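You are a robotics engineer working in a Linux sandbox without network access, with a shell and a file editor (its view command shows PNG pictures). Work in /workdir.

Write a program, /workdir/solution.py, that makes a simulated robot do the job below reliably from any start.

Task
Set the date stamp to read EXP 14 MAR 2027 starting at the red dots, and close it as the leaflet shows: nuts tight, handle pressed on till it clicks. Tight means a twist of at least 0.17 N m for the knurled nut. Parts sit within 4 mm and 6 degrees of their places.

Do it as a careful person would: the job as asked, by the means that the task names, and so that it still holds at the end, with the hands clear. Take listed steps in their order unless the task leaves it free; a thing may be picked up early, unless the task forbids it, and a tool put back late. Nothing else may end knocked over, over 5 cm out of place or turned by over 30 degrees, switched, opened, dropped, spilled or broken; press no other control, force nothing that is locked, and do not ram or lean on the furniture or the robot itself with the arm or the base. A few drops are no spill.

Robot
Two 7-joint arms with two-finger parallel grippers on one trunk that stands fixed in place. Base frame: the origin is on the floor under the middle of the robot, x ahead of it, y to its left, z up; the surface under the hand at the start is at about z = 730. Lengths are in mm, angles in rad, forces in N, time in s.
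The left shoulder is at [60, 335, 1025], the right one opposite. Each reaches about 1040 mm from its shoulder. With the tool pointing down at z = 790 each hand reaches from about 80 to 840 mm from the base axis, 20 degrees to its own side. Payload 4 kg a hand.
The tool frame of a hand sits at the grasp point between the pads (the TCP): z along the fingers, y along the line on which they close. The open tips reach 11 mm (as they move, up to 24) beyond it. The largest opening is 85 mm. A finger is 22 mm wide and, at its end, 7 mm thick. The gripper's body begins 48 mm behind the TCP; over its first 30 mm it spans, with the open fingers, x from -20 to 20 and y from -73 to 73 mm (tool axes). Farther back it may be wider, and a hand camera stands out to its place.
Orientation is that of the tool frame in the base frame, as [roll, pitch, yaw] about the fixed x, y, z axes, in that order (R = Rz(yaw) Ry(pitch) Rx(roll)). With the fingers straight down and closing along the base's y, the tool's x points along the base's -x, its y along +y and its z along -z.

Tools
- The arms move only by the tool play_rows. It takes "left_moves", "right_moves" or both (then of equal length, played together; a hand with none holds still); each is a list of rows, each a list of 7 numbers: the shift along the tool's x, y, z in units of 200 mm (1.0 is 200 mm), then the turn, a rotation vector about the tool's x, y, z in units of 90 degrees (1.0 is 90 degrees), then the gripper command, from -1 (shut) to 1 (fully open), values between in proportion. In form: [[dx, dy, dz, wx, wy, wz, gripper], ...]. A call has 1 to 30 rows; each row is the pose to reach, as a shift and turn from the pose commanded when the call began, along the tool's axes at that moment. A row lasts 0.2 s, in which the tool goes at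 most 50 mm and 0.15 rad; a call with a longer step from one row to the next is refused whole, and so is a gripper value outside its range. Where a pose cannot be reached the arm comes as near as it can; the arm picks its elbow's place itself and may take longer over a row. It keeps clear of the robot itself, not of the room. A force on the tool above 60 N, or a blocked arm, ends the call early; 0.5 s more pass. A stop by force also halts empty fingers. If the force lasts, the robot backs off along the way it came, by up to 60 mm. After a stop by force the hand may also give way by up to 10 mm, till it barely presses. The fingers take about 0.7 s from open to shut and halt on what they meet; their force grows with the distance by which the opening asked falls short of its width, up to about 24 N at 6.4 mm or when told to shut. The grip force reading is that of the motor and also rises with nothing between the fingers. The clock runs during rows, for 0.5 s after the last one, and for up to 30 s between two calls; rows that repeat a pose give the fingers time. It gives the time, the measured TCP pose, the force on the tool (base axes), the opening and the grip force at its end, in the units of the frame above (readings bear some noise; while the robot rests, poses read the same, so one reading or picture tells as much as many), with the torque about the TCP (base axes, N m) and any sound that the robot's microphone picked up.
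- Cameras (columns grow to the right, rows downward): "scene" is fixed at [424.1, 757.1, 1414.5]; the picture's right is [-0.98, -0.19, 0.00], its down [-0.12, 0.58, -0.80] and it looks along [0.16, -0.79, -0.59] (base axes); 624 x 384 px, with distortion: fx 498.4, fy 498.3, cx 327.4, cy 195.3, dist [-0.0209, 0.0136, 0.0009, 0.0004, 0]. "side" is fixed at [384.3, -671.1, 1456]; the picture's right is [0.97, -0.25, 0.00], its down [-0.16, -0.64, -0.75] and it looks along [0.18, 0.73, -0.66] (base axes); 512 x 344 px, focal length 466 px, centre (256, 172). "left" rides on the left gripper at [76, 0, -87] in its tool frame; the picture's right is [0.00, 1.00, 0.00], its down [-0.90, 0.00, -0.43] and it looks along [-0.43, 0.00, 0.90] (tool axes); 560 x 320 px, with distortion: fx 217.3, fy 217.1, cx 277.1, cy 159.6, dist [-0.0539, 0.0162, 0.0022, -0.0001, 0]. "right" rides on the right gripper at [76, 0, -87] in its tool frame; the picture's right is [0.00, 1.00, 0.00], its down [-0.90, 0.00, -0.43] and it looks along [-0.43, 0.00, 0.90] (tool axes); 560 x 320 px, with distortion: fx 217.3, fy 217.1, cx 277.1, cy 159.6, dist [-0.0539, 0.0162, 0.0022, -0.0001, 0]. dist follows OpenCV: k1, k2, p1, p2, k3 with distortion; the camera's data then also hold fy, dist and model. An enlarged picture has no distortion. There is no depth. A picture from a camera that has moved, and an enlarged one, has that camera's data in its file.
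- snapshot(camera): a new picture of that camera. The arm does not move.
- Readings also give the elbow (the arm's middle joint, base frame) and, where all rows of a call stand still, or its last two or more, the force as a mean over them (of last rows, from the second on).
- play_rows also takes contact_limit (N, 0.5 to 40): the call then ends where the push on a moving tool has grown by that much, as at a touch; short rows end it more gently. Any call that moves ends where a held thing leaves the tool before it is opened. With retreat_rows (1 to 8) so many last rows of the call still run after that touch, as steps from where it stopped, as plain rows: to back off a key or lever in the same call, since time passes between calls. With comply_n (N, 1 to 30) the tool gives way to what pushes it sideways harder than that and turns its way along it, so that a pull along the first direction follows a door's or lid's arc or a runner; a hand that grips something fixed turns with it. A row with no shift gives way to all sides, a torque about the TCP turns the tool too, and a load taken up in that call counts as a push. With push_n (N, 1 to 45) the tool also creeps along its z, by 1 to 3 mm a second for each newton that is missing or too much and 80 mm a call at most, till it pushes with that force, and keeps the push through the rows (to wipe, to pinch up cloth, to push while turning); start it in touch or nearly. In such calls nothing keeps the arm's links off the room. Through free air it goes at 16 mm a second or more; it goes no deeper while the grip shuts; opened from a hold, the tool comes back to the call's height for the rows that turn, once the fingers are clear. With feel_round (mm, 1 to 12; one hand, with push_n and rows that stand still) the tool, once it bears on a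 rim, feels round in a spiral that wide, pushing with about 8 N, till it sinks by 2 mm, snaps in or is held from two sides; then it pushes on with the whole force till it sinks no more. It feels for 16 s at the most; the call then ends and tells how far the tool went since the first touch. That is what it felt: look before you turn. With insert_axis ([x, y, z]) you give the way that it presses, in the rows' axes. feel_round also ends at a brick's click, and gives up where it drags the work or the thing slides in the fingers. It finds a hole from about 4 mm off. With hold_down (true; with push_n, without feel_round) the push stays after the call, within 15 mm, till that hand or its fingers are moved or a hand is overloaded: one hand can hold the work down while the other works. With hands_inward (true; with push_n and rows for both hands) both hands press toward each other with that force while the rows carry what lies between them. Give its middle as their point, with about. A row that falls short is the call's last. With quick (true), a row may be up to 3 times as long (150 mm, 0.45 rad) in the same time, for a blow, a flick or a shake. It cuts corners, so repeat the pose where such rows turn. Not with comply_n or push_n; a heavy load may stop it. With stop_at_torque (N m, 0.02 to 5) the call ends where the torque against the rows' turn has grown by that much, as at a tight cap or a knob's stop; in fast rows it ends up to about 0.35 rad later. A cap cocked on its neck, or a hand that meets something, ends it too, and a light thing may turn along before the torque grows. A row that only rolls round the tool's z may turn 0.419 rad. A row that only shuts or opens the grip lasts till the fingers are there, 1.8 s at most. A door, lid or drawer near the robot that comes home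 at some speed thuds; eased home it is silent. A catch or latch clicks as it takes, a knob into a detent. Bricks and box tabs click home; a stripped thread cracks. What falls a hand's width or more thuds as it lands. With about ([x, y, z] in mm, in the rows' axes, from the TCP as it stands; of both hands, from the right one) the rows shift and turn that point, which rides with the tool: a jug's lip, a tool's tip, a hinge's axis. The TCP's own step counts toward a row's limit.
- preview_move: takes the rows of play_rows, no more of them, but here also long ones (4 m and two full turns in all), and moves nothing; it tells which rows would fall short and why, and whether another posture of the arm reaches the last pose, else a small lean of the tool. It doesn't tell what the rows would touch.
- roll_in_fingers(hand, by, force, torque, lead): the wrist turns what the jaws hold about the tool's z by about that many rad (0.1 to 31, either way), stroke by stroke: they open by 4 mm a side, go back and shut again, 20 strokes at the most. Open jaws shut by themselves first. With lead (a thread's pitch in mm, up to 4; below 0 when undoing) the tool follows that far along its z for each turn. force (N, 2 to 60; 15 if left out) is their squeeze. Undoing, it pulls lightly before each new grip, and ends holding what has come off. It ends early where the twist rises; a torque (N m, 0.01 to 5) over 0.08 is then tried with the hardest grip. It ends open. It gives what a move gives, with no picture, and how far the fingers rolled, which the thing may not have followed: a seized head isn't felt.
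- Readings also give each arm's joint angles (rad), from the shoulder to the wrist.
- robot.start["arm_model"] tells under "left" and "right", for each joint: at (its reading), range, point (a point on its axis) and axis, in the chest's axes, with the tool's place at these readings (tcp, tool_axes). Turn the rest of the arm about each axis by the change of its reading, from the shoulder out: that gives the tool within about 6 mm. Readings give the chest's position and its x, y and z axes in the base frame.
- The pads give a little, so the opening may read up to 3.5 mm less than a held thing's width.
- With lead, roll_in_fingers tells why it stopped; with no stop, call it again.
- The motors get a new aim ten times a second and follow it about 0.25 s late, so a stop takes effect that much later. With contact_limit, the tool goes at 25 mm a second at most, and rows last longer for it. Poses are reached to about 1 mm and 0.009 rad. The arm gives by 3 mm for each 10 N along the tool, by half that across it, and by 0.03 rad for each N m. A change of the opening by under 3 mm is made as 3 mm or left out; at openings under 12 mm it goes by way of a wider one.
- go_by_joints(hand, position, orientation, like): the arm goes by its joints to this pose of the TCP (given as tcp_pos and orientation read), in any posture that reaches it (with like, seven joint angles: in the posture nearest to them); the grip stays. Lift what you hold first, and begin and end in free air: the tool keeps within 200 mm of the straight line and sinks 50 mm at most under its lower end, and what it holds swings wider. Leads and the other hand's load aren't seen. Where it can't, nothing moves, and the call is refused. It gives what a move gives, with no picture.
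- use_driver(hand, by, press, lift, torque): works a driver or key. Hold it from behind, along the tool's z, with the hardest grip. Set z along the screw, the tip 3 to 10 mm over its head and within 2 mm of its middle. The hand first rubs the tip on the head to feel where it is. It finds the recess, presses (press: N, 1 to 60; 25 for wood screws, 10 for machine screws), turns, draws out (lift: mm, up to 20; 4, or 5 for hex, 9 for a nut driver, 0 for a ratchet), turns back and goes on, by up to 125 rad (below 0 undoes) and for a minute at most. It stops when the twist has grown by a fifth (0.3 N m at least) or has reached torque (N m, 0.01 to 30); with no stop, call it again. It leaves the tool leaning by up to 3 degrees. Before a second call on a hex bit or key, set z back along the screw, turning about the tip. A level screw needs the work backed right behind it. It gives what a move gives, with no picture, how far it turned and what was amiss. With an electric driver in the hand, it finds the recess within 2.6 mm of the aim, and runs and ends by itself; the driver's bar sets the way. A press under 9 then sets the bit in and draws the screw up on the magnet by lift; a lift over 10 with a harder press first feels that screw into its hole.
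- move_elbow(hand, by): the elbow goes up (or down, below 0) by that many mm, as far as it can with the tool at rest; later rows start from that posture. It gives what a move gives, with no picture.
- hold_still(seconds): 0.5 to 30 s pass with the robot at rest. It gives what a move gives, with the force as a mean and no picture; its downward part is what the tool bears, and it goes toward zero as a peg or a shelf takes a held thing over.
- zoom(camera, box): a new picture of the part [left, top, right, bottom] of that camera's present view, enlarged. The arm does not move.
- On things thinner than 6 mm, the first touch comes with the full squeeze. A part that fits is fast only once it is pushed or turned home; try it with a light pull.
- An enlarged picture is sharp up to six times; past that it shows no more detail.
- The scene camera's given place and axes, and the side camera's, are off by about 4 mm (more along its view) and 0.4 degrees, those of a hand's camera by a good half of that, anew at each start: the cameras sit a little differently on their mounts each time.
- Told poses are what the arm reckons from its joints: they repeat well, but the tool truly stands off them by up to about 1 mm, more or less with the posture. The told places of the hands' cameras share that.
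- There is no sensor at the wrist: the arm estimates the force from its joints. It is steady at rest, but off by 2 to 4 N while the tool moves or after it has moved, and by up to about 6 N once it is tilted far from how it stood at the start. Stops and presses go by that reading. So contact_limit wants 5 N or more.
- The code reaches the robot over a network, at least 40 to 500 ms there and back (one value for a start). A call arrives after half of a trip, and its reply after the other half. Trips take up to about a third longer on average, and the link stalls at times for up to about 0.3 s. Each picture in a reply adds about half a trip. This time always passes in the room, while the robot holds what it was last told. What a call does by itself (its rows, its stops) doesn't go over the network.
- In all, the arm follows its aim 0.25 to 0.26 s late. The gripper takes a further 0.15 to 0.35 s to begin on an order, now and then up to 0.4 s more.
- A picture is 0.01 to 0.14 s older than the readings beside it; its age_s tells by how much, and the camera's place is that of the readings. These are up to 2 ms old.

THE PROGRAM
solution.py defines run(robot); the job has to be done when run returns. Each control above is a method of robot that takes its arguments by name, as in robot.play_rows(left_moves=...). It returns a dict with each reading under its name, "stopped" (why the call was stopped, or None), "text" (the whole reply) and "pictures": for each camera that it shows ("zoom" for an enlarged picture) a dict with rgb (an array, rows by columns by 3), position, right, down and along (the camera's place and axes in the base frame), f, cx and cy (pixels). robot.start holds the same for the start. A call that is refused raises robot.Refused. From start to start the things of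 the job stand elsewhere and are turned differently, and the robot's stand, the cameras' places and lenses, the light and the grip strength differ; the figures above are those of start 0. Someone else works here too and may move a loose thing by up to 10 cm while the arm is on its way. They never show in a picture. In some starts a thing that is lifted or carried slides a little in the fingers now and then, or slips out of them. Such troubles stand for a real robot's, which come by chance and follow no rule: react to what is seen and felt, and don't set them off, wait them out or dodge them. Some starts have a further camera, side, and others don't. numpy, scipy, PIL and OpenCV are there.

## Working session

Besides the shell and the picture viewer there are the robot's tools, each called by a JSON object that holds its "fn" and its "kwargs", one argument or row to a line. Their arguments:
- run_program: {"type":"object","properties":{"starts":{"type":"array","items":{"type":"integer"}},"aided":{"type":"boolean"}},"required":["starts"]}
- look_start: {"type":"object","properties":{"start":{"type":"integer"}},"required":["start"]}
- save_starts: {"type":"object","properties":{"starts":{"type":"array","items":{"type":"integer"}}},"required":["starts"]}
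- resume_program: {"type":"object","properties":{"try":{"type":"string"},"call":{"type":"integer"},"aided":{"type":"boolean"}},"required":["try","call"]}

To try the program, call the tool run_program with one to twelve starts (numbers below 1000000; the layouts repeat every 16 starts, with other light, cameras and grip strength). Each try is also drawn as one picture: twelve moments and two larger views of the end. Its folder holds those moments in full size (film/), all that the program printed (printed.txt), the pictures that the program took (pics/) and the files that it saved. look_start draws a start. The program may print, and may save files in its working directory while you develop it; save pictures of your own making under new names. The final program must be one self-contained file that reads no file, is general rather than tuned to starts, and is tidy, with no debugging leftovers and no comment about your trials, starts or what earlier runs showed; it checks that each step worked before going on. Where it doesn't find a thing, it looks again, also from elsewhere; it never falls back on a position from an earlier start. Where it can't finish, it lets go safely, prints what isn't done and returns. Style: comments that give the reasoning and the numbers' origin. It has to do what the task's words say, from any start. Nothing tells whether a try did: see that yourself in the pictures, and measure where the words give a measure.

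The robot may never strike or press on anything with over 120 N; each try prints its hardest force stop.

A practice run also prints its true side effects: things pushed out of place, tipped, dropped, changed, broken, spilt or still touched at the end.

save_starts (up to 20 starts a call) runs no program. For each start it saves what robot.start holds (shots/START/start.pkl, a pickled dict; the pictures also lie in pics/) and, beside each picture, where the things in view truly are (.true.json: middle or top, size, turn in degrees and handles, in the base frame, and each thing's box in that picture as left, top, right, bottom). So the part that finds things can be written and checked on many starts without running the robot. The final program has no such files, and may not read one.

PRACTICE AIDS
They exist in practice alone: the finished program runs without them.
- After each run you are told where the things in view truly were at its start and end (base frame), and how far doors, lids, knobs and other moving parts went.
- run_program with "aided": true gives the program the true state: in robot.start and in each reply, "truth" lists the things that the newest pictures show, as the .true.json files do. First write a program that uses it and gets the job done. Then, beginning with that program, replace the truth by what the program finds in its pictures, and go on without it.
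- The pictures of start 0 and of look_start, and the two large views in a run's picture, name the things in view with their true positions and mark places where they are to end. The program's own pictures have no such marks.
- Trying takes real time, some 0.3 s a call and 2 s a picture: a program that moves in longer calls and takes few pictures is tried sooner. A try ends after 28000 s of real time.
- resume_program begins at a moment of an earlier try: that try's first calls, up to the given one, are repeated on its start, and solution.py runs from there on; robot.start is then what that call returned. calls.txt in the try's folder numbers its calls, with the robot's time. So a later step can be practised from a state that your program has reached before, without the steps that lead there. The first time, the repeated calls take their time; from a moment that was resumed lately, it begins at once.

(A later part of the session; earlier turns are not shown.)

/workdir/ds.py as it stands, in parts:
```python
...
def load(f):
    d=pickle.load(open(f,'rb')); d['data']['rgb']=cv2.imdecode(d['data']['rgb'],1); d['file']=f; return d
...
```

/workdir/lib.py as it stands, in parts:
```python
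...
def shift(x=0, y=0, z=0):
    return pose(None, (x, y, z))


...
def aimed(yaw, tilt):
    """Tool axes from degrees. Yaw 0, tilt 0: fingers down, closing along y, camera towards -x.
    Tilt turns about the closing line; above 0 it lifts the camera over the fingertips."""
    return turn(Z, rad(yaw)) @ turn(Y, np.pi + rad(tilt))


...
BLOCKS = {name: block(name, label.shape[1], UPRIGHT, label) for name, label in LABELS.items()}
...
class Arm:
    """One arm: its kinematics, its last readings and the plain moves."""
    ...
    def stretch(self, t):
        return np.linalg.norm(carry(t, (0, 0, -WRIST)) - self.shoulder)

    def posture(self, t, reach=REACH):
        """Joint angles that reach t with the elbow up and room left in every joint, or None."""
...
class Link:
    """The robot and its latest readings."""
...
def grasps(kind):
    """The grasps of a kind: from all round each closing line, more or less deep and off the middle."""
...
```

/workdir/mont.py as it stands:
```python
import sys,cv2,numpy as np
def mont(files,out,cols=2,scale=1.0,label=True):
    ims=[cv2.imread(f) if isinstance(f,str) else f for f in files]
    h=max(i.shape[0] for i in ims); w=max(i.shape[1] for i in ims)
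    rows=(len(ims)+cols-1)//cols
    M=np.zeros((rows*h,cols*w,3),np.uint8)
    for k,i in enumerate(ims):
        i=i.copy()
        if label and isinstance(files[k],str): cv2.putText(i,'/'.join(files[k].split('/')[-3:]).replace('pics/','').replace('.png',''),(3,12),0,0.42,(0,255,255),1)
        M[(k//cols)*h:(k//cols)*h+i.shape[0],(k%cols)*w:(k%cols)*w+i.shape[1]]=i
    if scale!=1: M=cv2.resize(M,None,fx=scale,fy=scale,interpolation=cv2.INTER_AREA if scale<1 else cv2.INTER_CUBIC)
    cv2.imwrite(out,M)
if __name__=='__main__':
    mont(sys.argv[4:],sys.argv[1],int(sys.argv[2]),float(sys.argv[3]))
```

```bash
cd /workdir; cat src/60_* src/70_*; cat exp3.py; cat build.py; cat ed.py; cat fake.py; cat ds.py
```

```text
# ---------------------------------------------------------------- grasps

class Grasp:
    """The tool's pose in a part's axes, the width between the pads and how well they cover the part (to 1).
    fits: whether the part can go into the stamp in this grasp."""

    def __init__(self, t, width, cover, fits):
        self.pose, self.width, self.cover, self.fits = t, width, cover, fits


@lru_cache(maxsize=None)
def grasps(kind):
    """The grasps of a kind: from all round each closing line, more or less deep and off the middle."""
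    result = []
    angles = [0, 180] + [sign * angle for angle in (10, 20, 30, 45, 60, 75, 90, 105, 120, 135, 150) for sign in (1, -1)]
    for side, (spin, width, low, high) in enumerate(kind.sides):
        touch, is_line, tip = cells(low, high, 1), low[0] == high[0], fingertip(width)
        for flip, angle, aside, deep in product((0,) if len(kind.spins) > 1 else (0, 180), angles,
                                                (0, -5.5, 5.5), (-5, -2, 1, 3.5, 7, 12)):
            t = shift(*touch.mean(0)) @ aimed(flip, angle) @ shift(aside, 0, deep - tip)
            x, _, z = carry(inv(t), touch).T
            # 10 mm of a line or 200 mm^2 of a face under the pad hold a part well
            cover = min(1, np.sum((np.abs(x) < 11) & (z < tip - 0.5)) / (10 if is_line else 200))
            fits = side == 0 and abs(angle) <= kind.slant and not (is_line and aside)
            if cover > 0.55:
                result.append(Grasp(turn(Z, rad(spin)) @ t, width, cover - abs(aside) / 50, fits))
    return result


def tool_lean(t):
    """Angle between the fingers and straight down."""
    return np.pi - lean(t)


def usable(kind, t):
    """The grasps of a part at this pose that close level and come from above, the best first."""
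    tools = [(grasp, t @ grasp.pose) for grasp in grasps(kind)]
    tools = [(grasp, tool) for grasp, tool in tools if abs(tool[2, 1]) < 0.2 and tool_lean(tool) < rad(57)]
    return [grasp for grasp, tool in sorted(tools, key=lambda pair: tool_lean(pair[1]) - pair[0].cover)]


def backed(t, by):
    return t @ shift(z=-by)


def reach_for(arm, kind, grasp, t, boxes, gaps):
    """A tool pose from which this arm takes or leaves a part at pose t in this grasp without touching
    any of the boxes, and the opening to come or go with (gaps: the room beside the pads to try); or None."""
    spins = kind.spins if lean(t) < 0.3 else kind.spins[::max(1, len(kind.spins) // 2)]
    tools = [tool for tool in t @ spins @ grasp.pose if arm.stretch(raised(tool, LIFT)) < REACH]
    # the last joint has most room when the camera is on the side away from the shoulder
    tools.sort(key=lambda tool: -tool[:2, 0] @ (at(tool) - arm.shoulder)[:2])
    near = [box for box in boxes if box.distance(at(t)) < 160]
    for tool in tools:
        if clearance(moved(tool, hand_balls(grasp.width)), near) < 0:
            if tool_lean(tool) > 0.1 and clearance(moved(tool, hand_balls(grasp.width)), near[:1]) < 0:
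                return None           # it is the table that is in the way, and no other turn helps
            continue
        for opening in grasp.width + 2 * np.array(gaps):
            swept = np.vstack([moved(place, hand_balls(opening)) for place in
                               (tool, backed(tool, 12), backed(tool, 30), raised(tool, 15))])
            if clearance(swept, near) >= 0:
                joints = arm.posture(tool)
                if (joints is not None and clearance(arm.outline(joints, opening), boxes) >= 0
                        and arm.posture(raised(tool, LIFT)) is not None):
                    return tool, opening
                break
    return None


# ---------------------------------------------------------------- moving about and looking

class Bench:
    """The two arms and what is known of the work: the frame, the loose things and those fitted."""

    def __init__(self, robot):
        self.link = Link(robot)
        self.arms = [Arm(self.link, "left"), Arm(self.link, "right")]
        self.active = None            # one arm works at a time while the other waits in its parking place
        self.frame = None
        self.things, self.fitted = [], []

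    def room(self):
        """What the whole arm has to keep clear of."""
        base = np.eye(4)
        walls = [Box(base, (-500, y - 100, 0), (1500, y + 100, 2000)) for y in (-640, 640)]     # beyond the table
        if self.frame is None:        # not yet seen, so stay above the leaflet's height
            return walls + [Box(base, (150, -900, 0), (1500, 900, START_HEIGHT + 280))]
        return walls + [leaflet(self.frame, 6)]

    def obstacles(self, but=None, margin=2.5):
        """What the fingers have to keep clear of, the table first."""
        return [Box(self.frame, (-700, -500, -200), (700, 600, TABLE + 1.5)),
                Box(self.frame, (*BOARD_SIZE[0], TABLE), (*BOARD_SIZE[1], BOARD + 1.5)),
                *stamp_frame(self.frame, 1.5), *self.room(),
                *(box for thing in self.fitted for box in thing.boxes()),
                *(box for thing in self.things if thing is not but for box in thing.boxes(margin))]

    def skyline(self):
        """What to stay above on the way: the height of a standing block anywhere, and all that is taller."""
        if self.frame is None:
            return self.room()
        top = self.frame[2, 3] + BOARD + 38
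        return [Box(np.eye(4), (100, -900, 0), (1500, 900, top)), *self.room(),
                *(box for box in stamp_frame(self.frame, 5)[1:3]),
                *(box for thing in self.things + self.fitted for box in thing.boxes(4)
                  if carry(box.pose, shell(-box.half, box.half, 1e3))[:, 2].max() > top)]

    def parking(self, arm):
        return shift(370, arm.side * 400, START_HEIGHT + 440) @ aimed(180 + arm.side * 10, 0)

    def park(self, arm):
        self.travel(arm, self.parking(arm))
        self.active = None

    def travel(self, arm, goal):
        """Go to a pose in free air by the joints, over higher poses where the direct way is not clear."""
        if self.active not in (None, arm):
            self.park(self.active)
        self.active = arm
        boxes, start = self.skyline(), arm.read("joint angles")

        def above(t, by):
            """Higher, and nearer to the shoulder as far as the reach wants it."""
            inward = unit((arm.shoulder - at(t)) * (1, 1, 0))
            return next((higher for back in range(0, 200, 20)
                         if arm.stretch(higher := shift(*back * inward + by * Z) @ t) < REACH - 10), t)

        def room(joints):
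            return clearance(arm.outline(joints, arm.width), boxes)

        def clear(a, b):
            least = min(0, room(a) - 1, room(b) - 1)      # the ends have been checked against the things themselves
            return all(room(joints) >= least for joints in np.linspace(a, b, int(np.abs(b - a).max() / 0.06) + 2))

        up, over = above(arm.now, 50), above(goal, 50)
        high, high_over = above(arm.now, 150), above(goal, 150)
        for route in ([], [up], [over], [up, over], [high, high_over], [up, high, self.parking(arm), high_over, over]):
            postures = [arm.posture(t) for t in route + [goal]]
            if any(joints is None for joints in postures) or any(room(joints) < 0 for joints in postures[:-1]):
                continue
            if all(map(clear, [start] + postures, postures)):
                try:
                    for t, joints in zip(route + [goal], postures):
                        arm.swing(t, joints)
                    return
                except self.link.robot.Refused as refusal:
                    self.link.log("refused", refusal)  #DBG
                    start = arm.read("joint angles")
        raise Blocked(f"no clear way for the {arm.name} arm")

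    def go_look(self, point, distance, arm=None, yaw=0, tilt=15):
        """Bring a camera to this distance from a point, as nearly as can be with the given tilt and yaw
        (from facing away from the shoulder); at tilt 15 it looks straight down. Returns the arm."""
        views = []
        for other, turned, tilted, farther in product([arm] if arm else self.arms, range(-150, 180, 30),
                                                      range(-5, 60, 10), (0, 60)):
            away = np.degrees(np.arctan2(*(point - other.shoulder)[1::-1]))
            axes = aimed(30 * round(away / 30) + 180 + turned, tilted)
            sight = carry(axes, (-np.sin(rad(15)), 0, np.cos(rad(15))))      # the middle of the view above the fingers
            t = shift(*point - (distance + farther) * sight - carry(axes, CAMERA)) @ axes
            cost = abs(tilted - tilt) + abs(turned - yaw) / 6 + farther / 4 + 14 * (self.active not in (None, other))
            views.append((cost + other.stretch(t) / 1000, other, t))
        for _, other, t in sorted(views, key=lambda view: view[0]):
            joints = other.posture(t, REACH - 10)
            if joints is not None and clearance(other.outline(joints, other.width), self.skyline()) > 5:
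                try:
                    self.travel(other, t)
                    return other
                except Blocked:
                    continue
        raise Trouble("a place on the board cannot be looked at")

    def find_frame(self):
        """Find the frame, then learn from several views of it how each hand's camera really sits."""
        for arm in self.arms:
            arm.slide((0, 0, START_HEIGHT + 420 - arm.now[2, 3]), 40)
        for arm in self.arms:
            self.park(arm)
        for x, y in ((640, 0), (640, 220), (640, -220), (450, 0)):
            point = np.array([x, y, START_HEIGHT + 30])
            picture = self.go_look(point, 460, tilt=25).picture(point, 430)
            self.frame = find_frame(picture, point[2])
            if self.frame is not None:
                break
        else:
            raise Trouble("the stamp's frame was not found")
        for arm in sorted(self.arms, key=lambda arm: arm is not self.active):
            pictures = []
            # opposite turns tell the camera's offset from the frame's place, opposite tilts tell the heights
            for distance, yaw, tilt in ((200, -90, 45), (290, -30, 15), (170, 30, 15), (200, 90, 45)):
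                self.go_look(at(self.frame), distance, arm, yaw, tilt)
                pictures += [arm.picture(carry(self.frame, (x, 0, 10)), span) for x, span in ((0, 170), (-85, 85), (85, 85))]
            for picture in pictures[::3]:
                self.link.log("cal", at(picture.tool).round(), np.degrees([heading(picture.tool), tool_lean(picture.tool)]).round())  #DBG
            self.frame, share = fit_edges(pictures, FRAME_EDGES, self.frame, (5, 5, 8, 0, 0, 0.05),
                                          (6, 5, 3, 2, 1, 1, 0.7), calibrate=arm)
            self.link.log("frame", arm.name, at(self.frame).round(2), np.degrees(heading(self.frame)).round(2), share, (six(arm.mount) * (1, 1, 1, 1e3, 1e3, 1e3)).round(2))  #DBG
            if share < 0.6:
                raise Trouble(f"the frame does not look as it should to the {arm.name} camera")

    def take_stock(self, pictures):
        """Bring the list of loose things up to date with these pictures."""
        found = find_things(pictures, self.frame, self.fitted)

        def gone(old):
            votes, area = sum(np.ravel(picture.overlap(old.kind.skin, old.pose[None], picture.votes)) for picture in pictures)
            return (any(gap(old.pose, new.pose) < 12 for new in found)
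                    or showing(pictures, old.kind, old.pose) and votes < -0.3 * area)

        self.things = [old for old in self.things if not gone(old)] + found
        self.link.log("stock", *[f"{t.kind.name}{at(t.pose).round().astype(int).tolist()}/{np.degrees(lean(t.pose)):.0f}:{t.match:.2f}" for t in found])  #DBG
        return found

    def survey(self, places):
        """Look down on each of these places (x, y in the frame's axes) that is not yet well seen."""
        pictures = []
        for place in places:
            point = carry(self.frame, (*place, 0))
            patch = point + shell((-75, -75, 0), (75, 75, 0), 75)
            if not pictures or not np.any([picture.shows(patch) for picture in pictures], 0).all():
                pictures.append(self.go_look(point, 340).picture(point, 230))
        self.take_stock(pictures)

    def survey_board(self, offset=0):
        rows = [[(x + offset, y + offset / 2) for y in (-150, -25, 100)] for x in (-270, -135, 0, 135, 270)]
        places = [place for k, row in enumerate(rows) for place in row[::(-1) ** k]]
        self.survey(places if gap(self.frame @ shift(-100), self.arms[self.active is self.arms[1]].now)
                    < gap(self.frame @ shift(100), self.arms[self.active is self.arms[1]].now) else places[::-1])
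def run(robot):
    b=Bench(robot); b.find_frame(); b.survey_board()
    import pickle; pickle.dump((b.frame,[a.mount for a in b.arms],[(t.kind.name,t.kind.half,t.pose) for t in b.things]),open('state.pkl','wb'))
import glob,sys,re
final='final' in sys.argv
src=''.join(open(f).read() for f in sorted(glob.glob('/workdir/src/[0-9]*.py')))
if final:
    src=re.sub(r'#DBG<\n.*?#DBG>\n','',src,flags=re.S)
    src=''.join(l for l in src.splitlines(True) if not l.rstrip().endswith('#DBG'))
open('/workdir/lib.py','w').write(src)
extra=[a for a in sys.argv[1:] if a.endswith('.py')]
for e in extra: src+='\n'+open(e).read()
open('/workdir/solution.py','w').write(src.rstrip()+'\n')
def sub(f,*pairs):
    f='/workdir/src/'+[n for n in __import__('os').listdir('/workdir/src') if n.startswith(f)][0]
    s=open(f).read()
    for a,b in zip(pairs[::2],pairs[1::2]):
        assert s.count(a)==1,(f,a,s.count(a)); s=s.replace(a,b)
    open(f,'w').write(s)
def cut(f,a,b,new):
    """replace from the start of a up to the start of b (None = end)"""
    f='/workdir/src/'+[n for n in __import__('os').listdir('/workdir/src') if n.startswith(f)][0]
    s=open(f).read(); assert s.count(a)==1,(f,a,s.count(a)); i=s.index(a); j=len(s) if b is None else s.index(b,i+1)
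    open(f,'w').write(s[:i]+new+s[j:])
import pickle,numpy as np
from scipy.spatial.transform import Rotation as R
class FR:
    class Refused(Exception): pass
    def __init__(s,n): s.start=pickle.load(open(f'/workdir/shots/{n}/start.pkl','rb'))
import pickle,glob,cv2,numpy as np
def load(f):
    d=pickle.load(open(f,'rb')); d['data']['rgb']=cv2.imdecode(d['data']['rgb'],1); d['file']=f; return d
def run(r): return [load(f) for f in sorted(glob.glob(f'/workdir/runs/{r}/p0*.pkl'))]
if __name__=='__main__':
    import sys; from mont import mont
    r,a,b,cols,sc=sys.argv[1],int(sys.argv[2]),int(sys.argv[3]),int(sys.argv[4]),float(sys.argv[5])
    ims=[]
    for f in sorted(glob.glob(f'/workdir/runs/{r}/p0*.pkl')):
        n=int(f[-8:-4])
        if a<=n<=b:
            im=load(f)['data']['rgb'][...,::-1].copy(); cv2.putText(im,str(n),(3,20),0,0.7,(0,255,255),2); ims.append(im)
    mont(ims,'v/a.png',cols,sc); print(len(ims))
RUNS=['010_start2','010_start3']+[f'011_start{k}' for k in (4,5,6,7,8,10,12,13)]
class FA:
    def __init__(s,name,mount=None): s.name=name; s.mount=np.eye(4) if mount is None else mount
def pic(d,arm=None):
    import lib
    a=arm or FA(d['hand'],d['mount']); a.now=d["tool"]; a.width=d["opening"]; p=lib.Picture(d['data'],a); p.raw=d['data']['rgb']; p.file=d['file']; p.n=int(d['file'][-8:-4]); p.truth=d['truth']; p.opening=d['opening']; return p
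def truth(r): return pickle.load(open(f'/workdir/runs/{r}/truth.pkl','rb'))
def vote_im(p):
    C=np.array([(0,110,0),(60,140,220),(0,255,255),(0,0,255),(40,40,40),(220,220,220)]); V=p.votes[:6].copy(); V[4]+=0.01; V[5]=np.minimum(V[5],-V[4])
    im=C[V.argmax(0)].astype(np.uint8); im[V.max(0)<0]=(255,0,255); im[(p.votes[6]>0)&(V[0]>0)]=(255,180,0); return im
def draw(p,things,im=None):
    import lib
    im=p.raw[...,::-1].copy() if im is None else im
    for th in things:
        for b in (th.boxes() if hasattr(th,'boxes') else [th]):
            c=lib.shell(-b.half,b.half,1e4); u=p.pixels(lib.carry(b.pose,c))
            if abs(u).max()>3000: continue
            for i in range(8):
                for j in range(i):
                    if (c[i]!=c[j]).sum()==1: cv2.line(im,tuple((u[i]*8).astype(int).tolist()),tuple((u[j]*8).astype(int).tolist()),(255,255,0),1,cv2.LINE_AA,3)
    return im
```

```bash
cd /workdir; ls runs | tail; cut -c1-260 runs/013_start12/log.txt; cat runs/013_start2/log.txt | cut -c1-260; ls runs/013_start12
```

```text
011_start12
011_start13
011_start4
011_start5
011_start6
011_start7
011_start8
012_start5
013_start12
013_start2
  [1] 1.2 play_rows left  p[486.0, 243.1, 1149.8] F[-0.6, 0.8, 0.1] T[-0.15, -0.14, -0.03] w85.1 g0.0 
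  [2] 2.7 play_rows right  p[479.2, -256.5, 1150.6] F[-0.8, 1.1, -1.3] T[-0.18, -0.17, 0.03] w85.1 g0.1 
  [3] 11.7 go_by_joints left  p[369.9, 400.3, 1170.0] F[0.1, 0.6, 1.2] T[-0.06, -0.06, -0.03] w85.1 g0.1 
  [4] 19.7 go_by_joints right  p[369.9, -400.1, 1169.7] F[-1.4, 2.5, -2.1] T[-0.25, -0.1, -0.01] w85.1 g0.1 
  [5] 23.0 go_by_joints right  p[542.8, -55.5, 1102.7] F[-1.4, -1.0, 0.7] T[0.19, -0.13, 0.08] w85.1 g0.0 
  [6] picture right f319.6
  [7] 31.3 go_by_joints right  p[532.9, -4.0, 818.9] F[-1.5, -1.3, 0.1] T[0.34, -0.1, 0.15] w85.1 g0.1 
  [8] picture right f336.3
  [9] picture right f583.9
  [10] picture right f765.5
  [11] 37.8 go_by_joints right  p[574.2, -3.8, 947.5] F[-1.1, -1.4, -1.9] T[0.23, -0.29, 0.05] w85.1 g0.0 
  [12] picture right f503.6
  [13] picture right f1072.8
  [14] picture right f921.7
  [15] 43.8 go_by_joints right  p[599.9, -48.4, 826.8] F[-1.1, -0.6, 0.0] T[0.16, -0.22, 0.13] w85.1 g0.1 
  [16] picture right f280.5
  [17] picture right f595.0
  [18] picture right f519.8
  [19] 49.8 go_by_joints right  p[625.0, -96.9, 819.0] F[-1.8, 0.5, -1.3] T[0.18, -0.28, -0.23] w85.1 g0.0 
  [20] picture right f336.0
  [21] picture right f667.9
  [22] picture right f674.0
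cal [533.  -4. 819.] [-0. 45.]
cal [574.  -4. 948.] [-0. 15.]
cal [600. -48. 827.] [60. 15.]
cal [625. -97. 819.] [90. 45.]
frame right [625.32  -4.75 761.32] -0.17 0.9164666346615459 [-1.37 -0.57 -3.45 -0.51  1.58 -0.43]
  [23] 57.8 go_by_joints right  p[370.0, -400.4, 1170.2] F[1.2, 1.4, -2.1] T[-0.11, 0.11, -0.07] w85.1 g0.1 
  [24] 64.3 go_by_joints left  p[665.7, 65.2, 835.3] F[0.2, 2.6, 1.5] T[-0.41, 0.0, 0.05] w85.1 g0.0 
  [25] picture left f334.5
  [26] picture left f674.0
  [27] picture left f649.3
  [28] 70.1 go_by_joints left  p[600.0, 39.1, 948.9] F[-0.3, 0.9, 1.5] T[-0.17, 0.04, -0.22] w85.1 g0.0 
  [29] picture left f502.2
  [30] picture left f1046.7
  [31] picture left f953.9
  [32] 76.5 go_by_joints left  p[574.6, -4.8, 828.7] F[2.0, -0.6, -0.6] T[-0.01, 0.23, -0.11] w85.1 g0.0 
  [33] picture left f280.5
  [34] picture left f637.2
  [35] picture left f505.3
  [36] 82.5 go_by_joints left  p[533.2, -4.7, 820.3] F[0.2, 0.0, -3.1] T[-0.06, -0.34, -0.23] w85.1 g0.0 
  [37] picture left f336.2
  [38] picture left f583.9
  [39] picture left f757.0
cal [666.  65. 835.] [-120.   35.]
cal [600.  39. 949.] [-60.  15.]
cal [575.  -5. 829.] [ 0. 15.]
cal [533.  -5. 820.] [-0. 45.]
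frame left [625.39  -4.96 760.05] 0.14 0.9544827586206897 [-0.14  0.2   0.05 -2.85  0.05  0.52]
  [40] 91.7 go_by_joints left  p[330.2, -111.9, 997.2] F[0.4, 1.3, 0.7] T[-0.38, 0.17, -0.12] w85.1 g0.2 
  [41] picture left f446.7
  [42] 93.7 go_by_joints left  p[329.8, 13.3, 997.7] F[0.2, 0.3, 0.3] T[-0.21, 0.0, -0.03] w85.1 g0.2 
  [43] picture left f449.7
  [44] 96.2 go_by_joints left  p[311.3, 120.2, 997.2] F[-1.2, 1.1, -0.7] T[-0.23, -0.27, -0.1] w85.1 g0.2 
  [45] picture left f446.7
  [46] 98.3 go_by_joints left  p[446.6, 119.9, 997.4] F[0.1, 0.5, 1.8] T[-0.15, 0.12, -0.08] w85.1 g0.1 
  [47] picture left f446.7
  [48] 100.5 go_by_joints left  p[446.6, -5.5, 996.7] F[-0.6, 1.7, 1.0] T[-0.27, 0.03, -0.15] w85.1 g0.1 
  [49] picture left f446.7
  [50] 103.2 go_by_joints left  p[466.1, -111.4, 996.7] F[-1.4, 1.6, 0.4] T[-0.28, -0.14, -0.01] w85.1 g0.1 
  [51] picture left f447.0
  [52] 105.9 go_by_joints left  p[581.9, -129.5, 997.1] F[0.2, 1.1, -0.1] T[-0.32, 0.04, -0.17] w85.1 g0.1 
  [53] picture left f446.7
  [54] 108.1 go_by_joints left  p[581.4, -4.9, 997.7] F[1.6, -0.1, -0.5] T[-0.06, 0.12, -0.19] w85.1 g0.0 
  [55] picture left f449.9
  [56] 110.5 go_by_joints left  p[716.6, 121.1, 997.3] F[1.6, 1.1, 0.0] T[-0.37, 0.19, -0.2] w85.1 g0.1 
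  [57] picture left f449.7
  [58] 112.7 go_by_joints left  p[716.4, -4.5, 997.6] F[-0.5, 1.2, -0.7] T[-0.37, -0.08, -0.07] w85.1 g0.1 
  [59] picture left f449.9
  [60] 114.9 go_by_joints left  p[681.8, -109.3, 985.0] F[0.7, 1.8, 0.3] T[-0.36, 0.06, -0.24] w85.1 g0.2 
  [61] picture left f449.7
  [62] 116.7 go_by_joints left  p[784.3, -89.6, 964.8] F[-0.5, -1.8, -0.1] T[0.0, -0.09, 0.06] w85.1 g0.1 
  [63] picture left f443.8
  [64] 118.9 go_by_joints left  p[784.2, 35.1, 965.6] F[0.9, 0.1, -1.0] T[-0.26, -0.04, -0.2] w85.1 g0.0 
  [65] picture left f447.0
  [66] 121.5 go_by_joints left  p[816.8, 141.2, 984.5] F[0.7, 0.2, 1.3] T[-0.14, 0.05, -0.03] w85.1 g0.0 
  [67] picture left f447.0
stock 7[374, -118, 754]/0:0.98 2[446, 89, 754]/0:0.97 4[466, 12, 755]/0:0.98 1[348, -9, 754]/0:0.98 0[513, -175, 756]/0:0.99 MAR[653, -124, 755]/0:0.98 5[591, -135, 755]/0:0.97 EXP[670, -74, 754]/0:0.97 2[885, 69, 756]/0:0.98 MAY[791, -145, 756]/0:0.95 3[866, 
  [1] 1.0 play_rows left  p[310.1, 571.8, 1150.0] F[0.3, -0.7, -1.4] T[0.14, 0.14, -0.02] w85.2 g0.0 
  [2] 2.4 play_rows right  p[510.7, -185.5, 1150.3] F[0.2, -0.4, -0.2] T[0.0, -0.01, -0.19] w85.2 g0.0 
calls.txt
film
film.png
log.txt
p0006.pkl
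p0008.pkl
p0009.pkl
p0010.pkl
p0012.pkl
p0013.pkl
p0014.pkl
p0016.pkl
p0017.pkl
p0018.pkl
p0020.pkl
p0021.pkl
p0022.pkl
p0025.pkl
p0026.pkl
p0027.pkl
p0029.pkl
p0030.pkl
p0031.pkl
p0033.pkl
p0034.pkl
p0035.pkl
p0037.pkl
p0038.pkl
p0039.pkl
p0041.pkl
p0043.pkl
p0045.pkl
p0047.pkl
p0049.pkl
p0051.pkl
p0053.pkl
p0055.pkl
p0057.pkl
p0059.pkl
p0061.pkl
p0063.pkl
p0065.pkl
p0067.pkl
pics
printed.txt
solution.py
state.pkl
```

```bash
cd /workdir; python3 - <<'E'
import pickle,json,glob
for n in range(16):
    s=pickle.load(open(f'shots/{n}/start.pkl','rb'))
    print(n,s['left_tcp_pos'],s['right_tcp_pos'],s['left_orientation'],s['right_orientation'],s['chest position'],list(s['pictures']))
E
tail -1 runs/013_start12/log.txt; ls shots/12 shots/12/pics; python3 -c "
import json
for t in json.load(open('shots/12/pics/000_scene.true.json')) if isinstance(json.load(open('shots/12/pics/000_scene.true.json')),list) else json.load(open('shots/12/pics/000_scene.true.json')).items(): print(str(t)[:200])
"
```

```text
0 [514.4, 178.1, 1029.7] [487.7, -240.1, 1071.3] [3.142, 0.002, 3.141] [3.142, 0.0, 3.142] [0.0, 0.0, 1024.8] ['scene', 'right', 'left', 'side']
1 [476.9, 260.3, 1058.6] [497.4, -218.9, 1019.5] [3.14, 0.0, 3.14] [3.14, 0.0, 3.141] [0.0, 0.1, 1024.7] ['scene', 'right', 'left', 'side']
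2 [310.5, 572.1, 1086.2] [511.4, -185.4, 1000.9] [3.141, 0.0, -3.141] [3.14, 0.002, 3.14] [0.2, -0.2, 1024.7] ['scene', 'right', 'left', 'side']
3 [500.7, 211.9, 1058.2] [428.5, -167.8, 1089.5] [-3.141, 0.0, -3.14] [3.14, 0.003, 3.136] [0.1, -0.1, 1024.8] ['scene', 'right', 'left', 'side']
4 [433.9, 152.2, 1050.6] [495.0, -225.0, 985.1] [3.142, 0.0, -3.14] [3.142, 0.001, -3.141] [-0.1, -0.1, 1024.8] ['scene', 'right', 'left', 'side']
5 [430.8, 163.6, 1083.1] [515.0, -276.0, 989.3] [-3.141, 0.0, -3.14] [-3.14, 0.002, -3.14] [0.2, 0.1, 1024.6] ['scene', 'right', 'left', 'side']
6 [425.1, 174.6, 1075.4] [493.9, -226.6, 1000.1] [3.142, 0.0, -3.142] [3.141, 0.0, -3.142] [0.0, -0.1, 1024.8] ['scene', 'right', 'left', 'side']
7 [494.5, 225.3, 989.1] [427.5, -169.0, 1060.8] [-3.14, 0.0, -3.14] [-3.142, 0.0, 3.142] [0.2, -0.0, 1024.8] ['scene', 'right', 'left', 'side']
8 [486.8, 241.3, 1031.2] [500.2, -211.9, 989.9] [3.142, 0.0, -3.142] [-3.142, 0.0, -3.142] [0.1, -0.2, 1024.8] ['scene', 'right', 'left', 'side']
9 [476.5, 259.6, 1086.6] [525.3, -139.8, 994.2] [-3.141, 0.0, 3.14] [3.138, 0.0, 3.142] [-0.1, -0.1, 1024.9] ['scene', 'right', 'left', 'side']
10 [482.2, 250.8, 1004.1] [504.4, -202.7, 1014.5] [-3.142, 0.0, -3.14] [-3.142, 0.002, -3.142] [-0.1, 0.2, 1024.6] ['scene', 'right', 'left', 'side']
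11 [509.2, 190.2, 1009.0] [489.5, -236.4, 1048.0] [3.142, 0.0, -3.139] [3.142, 0.0, 3.141] [-0.1, -0.0, 1024.8] ['scene', 'right', 'left', 'side']
12 [486.4, 242.9, 1064.0] [479.5, -256.3, 992.3] [3.141, 0.0, 3.141] [3.141, 0.002, 3.141] [0.0, 0.1, 1024.8] ['scene', 'right', 'left', 'side']
13 [438.5, 137.7, 1077.8] [546.2, -307.3, 988.6] [-3.14, 0.0, -3.142] [-3.141, 0.0, -3.141] [0.0, 0.1, 1025.0] ['scene', 'right', 'left', 'side']
14 [512.3, 180.8, 998.8] [482.6, -249.8, 1047.7] [3.141, 0.0, 3.141] [-3.141, 0.0, -3.142] [0.1, 0.0, 1024.8] ['scene', 'right', 'left', 'side']
15 [418.2, 190.9, 1088.6] [511.2, -184.1, 990.8] [3.14, 0.0, -3.14] [-3.14, -0.002, -3.141] [0.0, 0.1, 1024.8] ['scene', 'right', 'left', 'side']
stock 7[374, -118, 754]/0:0.98 2[446, 89, 754]/0:0.97 4[466, 12, 755]/0:0.98 1[348, -9, 754]/0:0.98 0[513, -175, 756]/0:0.99 MAR[653, -124, 755]/0:0.98 5[591, -135, 755]/0:0.97 EXP[670, -74, 754]/0:0.97 2[885, 69, 756]/0:0.98 MAY[791, -145, 756]/0:0.95 3[866, -55, 756]/0:0.97 handle[854, 26, 758]/84:0.55 wedge[838, -102, 756]/0:0.35 nut[262, -3, 737]/0:0.97 nut[395, 47, 749]/0:0.77 nut[289, 11, 737]/0:0.97 nut[368, 120, 749]/0:0.98 plate[626, 91, 745]/0:0.76
shots/12:
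pics
start.pkl

shots/12/pics:
000_left.json
000_left.png
000_left.true.json
000_right.json
000_right.png
000_right.true.json
000_scene.json
000_scene.png
000_scene.true.json
000_side.json
000_side.png
000_side.true.json
('time_s', 0.0)
('things', [{'name': 'expiry type block', 'centre': [669.0, -75.0, 758.0], 'size': [28.0, 22.0, 33.0], 'yaw': -38.0, 'tilt': 0, 'foot_top_z': [742.0, 775.0], 'box': [341, 255, 354, 276]}, {'name': 'fi
```

```bash
cd /workdir; python3 -c "
import json
for t in json.load(open('shots/12/pics/000_scene.true.json'))['things']: print(t['name'],t.get('centre'),t.get('size'),t.get('yaw'))
"; python3 mont.py v/a.png 4 0.62 $(for n in 2 3 12 13; do echo shots/$n/pics/000_scene.png shots/$n/pics/000_side.png; done) ; python3 ds.py 013_start12 41 67 4 0.5; cp v/a.png v/b.png;  python3 mont.py v/a.png 4 0.7 $(for n in 2 3 12 13; do echo shots/$n/pics/000_scene.png shots/$n/pics/000_side.png; done)
```

```text
expiry type block [669.0, -75.0, 758.0] [28.0, 22.0, 33.0] -38.0
figure one type block [347.0, -9.0, 758.0] [14.0, 22.0, 33.0] 160.0
figure four type block [465.0, 12.0, 758.0] [14.0, 22.0, 33.0] -79.0
march type block [651.0, -124.0, 758.0] [28.0, 22.0, 33.0] -137.0
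figure two type block [884.0, 68.0, 758.0] [14.0, 22.0, 33.0] -46.0
figure zero type block [512.0, -175.0, 758.0] [14.0, 22.0, 33.0] -35.0
figure two type block [445.0, 88.0, 758.0] [14.0, 22.0, 33.0] -31.0
figure seven type block [373.0, -118.0, 758.0] [14.0, 22.0, 33.0] 34.0
brass wedge [834.0, -100.0, 756.0] [14.0, 22.0, 28.0] 155.0
clear back plate [625.0, 90.0, 755.0] [214.0, 28.0, 26.0] 0.0
knurled nut [367.0, 120.0, 748.0] [25.0, 24.0, 13.0] -59.0
knurled nut [394.0, 47.0, 748.0] [25.0, 24.0, 13.0] -175.0
stamp handle [853.0, 24.0, 757.0] [36.0, 36.0, 69.0] 159.0
leaflet [625.0, 234.0, 875.0] [420.0, 193.0, 265.0] 0.0
figure five type block [590.0, -135.0, 758.0] [14.0, 22.0, 33.0] 3.0
stamp frame [625.0, -5.0, 772.0] [214.0, 39.0, 61.0] 0.0
14
```

View /workdir/v/a.png

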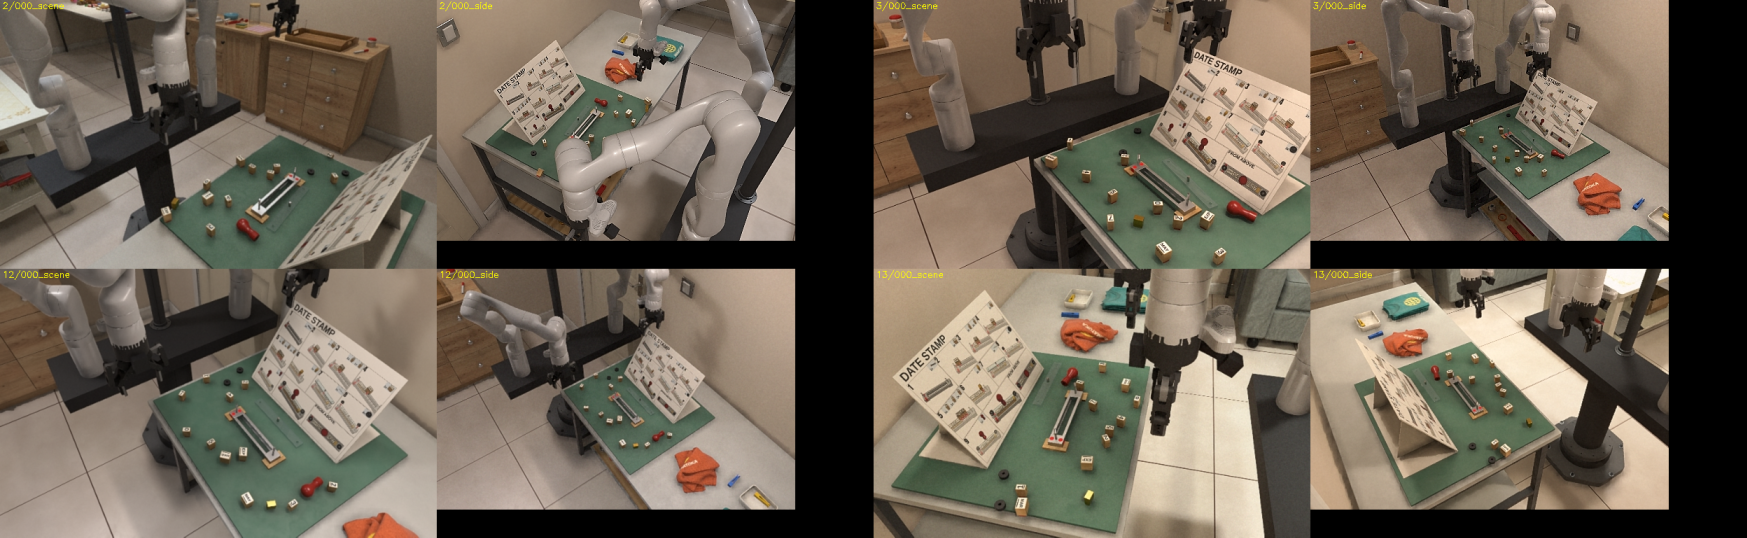

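View /workdir/v/b.png

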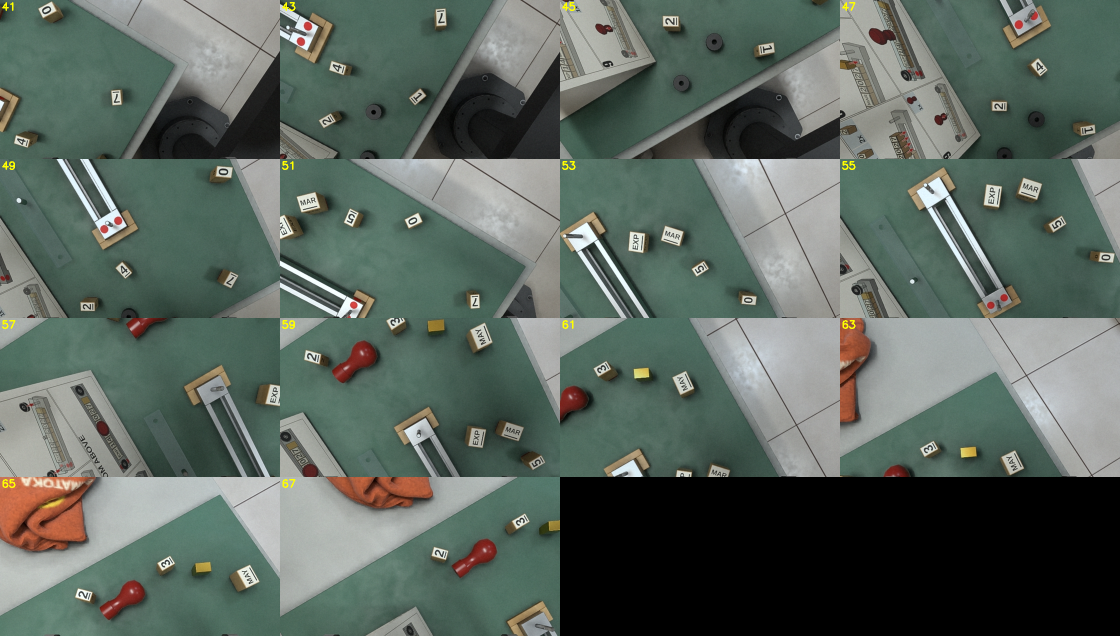

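```bash
cd /workdir; head -8 runs/013_start12/calls.txt | cut -c1-150; tail -2 runs/013_start12/calls.txt | cut -c1-150; python3 - <<'E'
import lib,fake,numpy as np,time
b=lib.Link(fake.FR(12)); a=lib.Arm(b,'right'); print(a.shoulder)
t=time.time(); 
for k in range(20): q=a.posture(lib.shift(600,-50,800)@lib.aimed(180+k*10,0))
print((time.time()-t)/20)
for z in (800,815,850): print(a.stretch(lib.shift(719,-5,z)@lib.aimed(180,0)))
for k in (lib.BLOCKS['1'],lib.NUT,lib.PLATE,lib.HANDLE,lib.WEDGE):
    t=time.time(); g=lib.grasps(k); print(k.name,len(g),sum(x.fits for x in g),time.time()-t)
E
grep -v "^  \[" runs/012_start5/printed.txt | head -5 | cut -c1-200; rm -f log.txt
```

```text
1 1.2 s play_rows
2 2.7 s play_rows
3 11.7 s go_by_joints
4 19.7 s go_by_joints
5 23.0 s go_by_joints
6 23.2 s zoom
7 31.3 s go_by_joints
8 31.5 s zoom
66 121.5 s go_by_joints
67 121.8 s zoom
[  60.132   -334.37716 1024.8    ]
0.0006306767463684082
741.4536499024505
743.3145464429347
748.808062826293
1 1518 168 0.10530829429626465
nut 288 4 0.020639657974243164
plate 326 35 0.02093029022216797
handle 288 20 0.02019047737121582
wedge 708 84 0.04961681365966797
Traceback (most recent call last):
```

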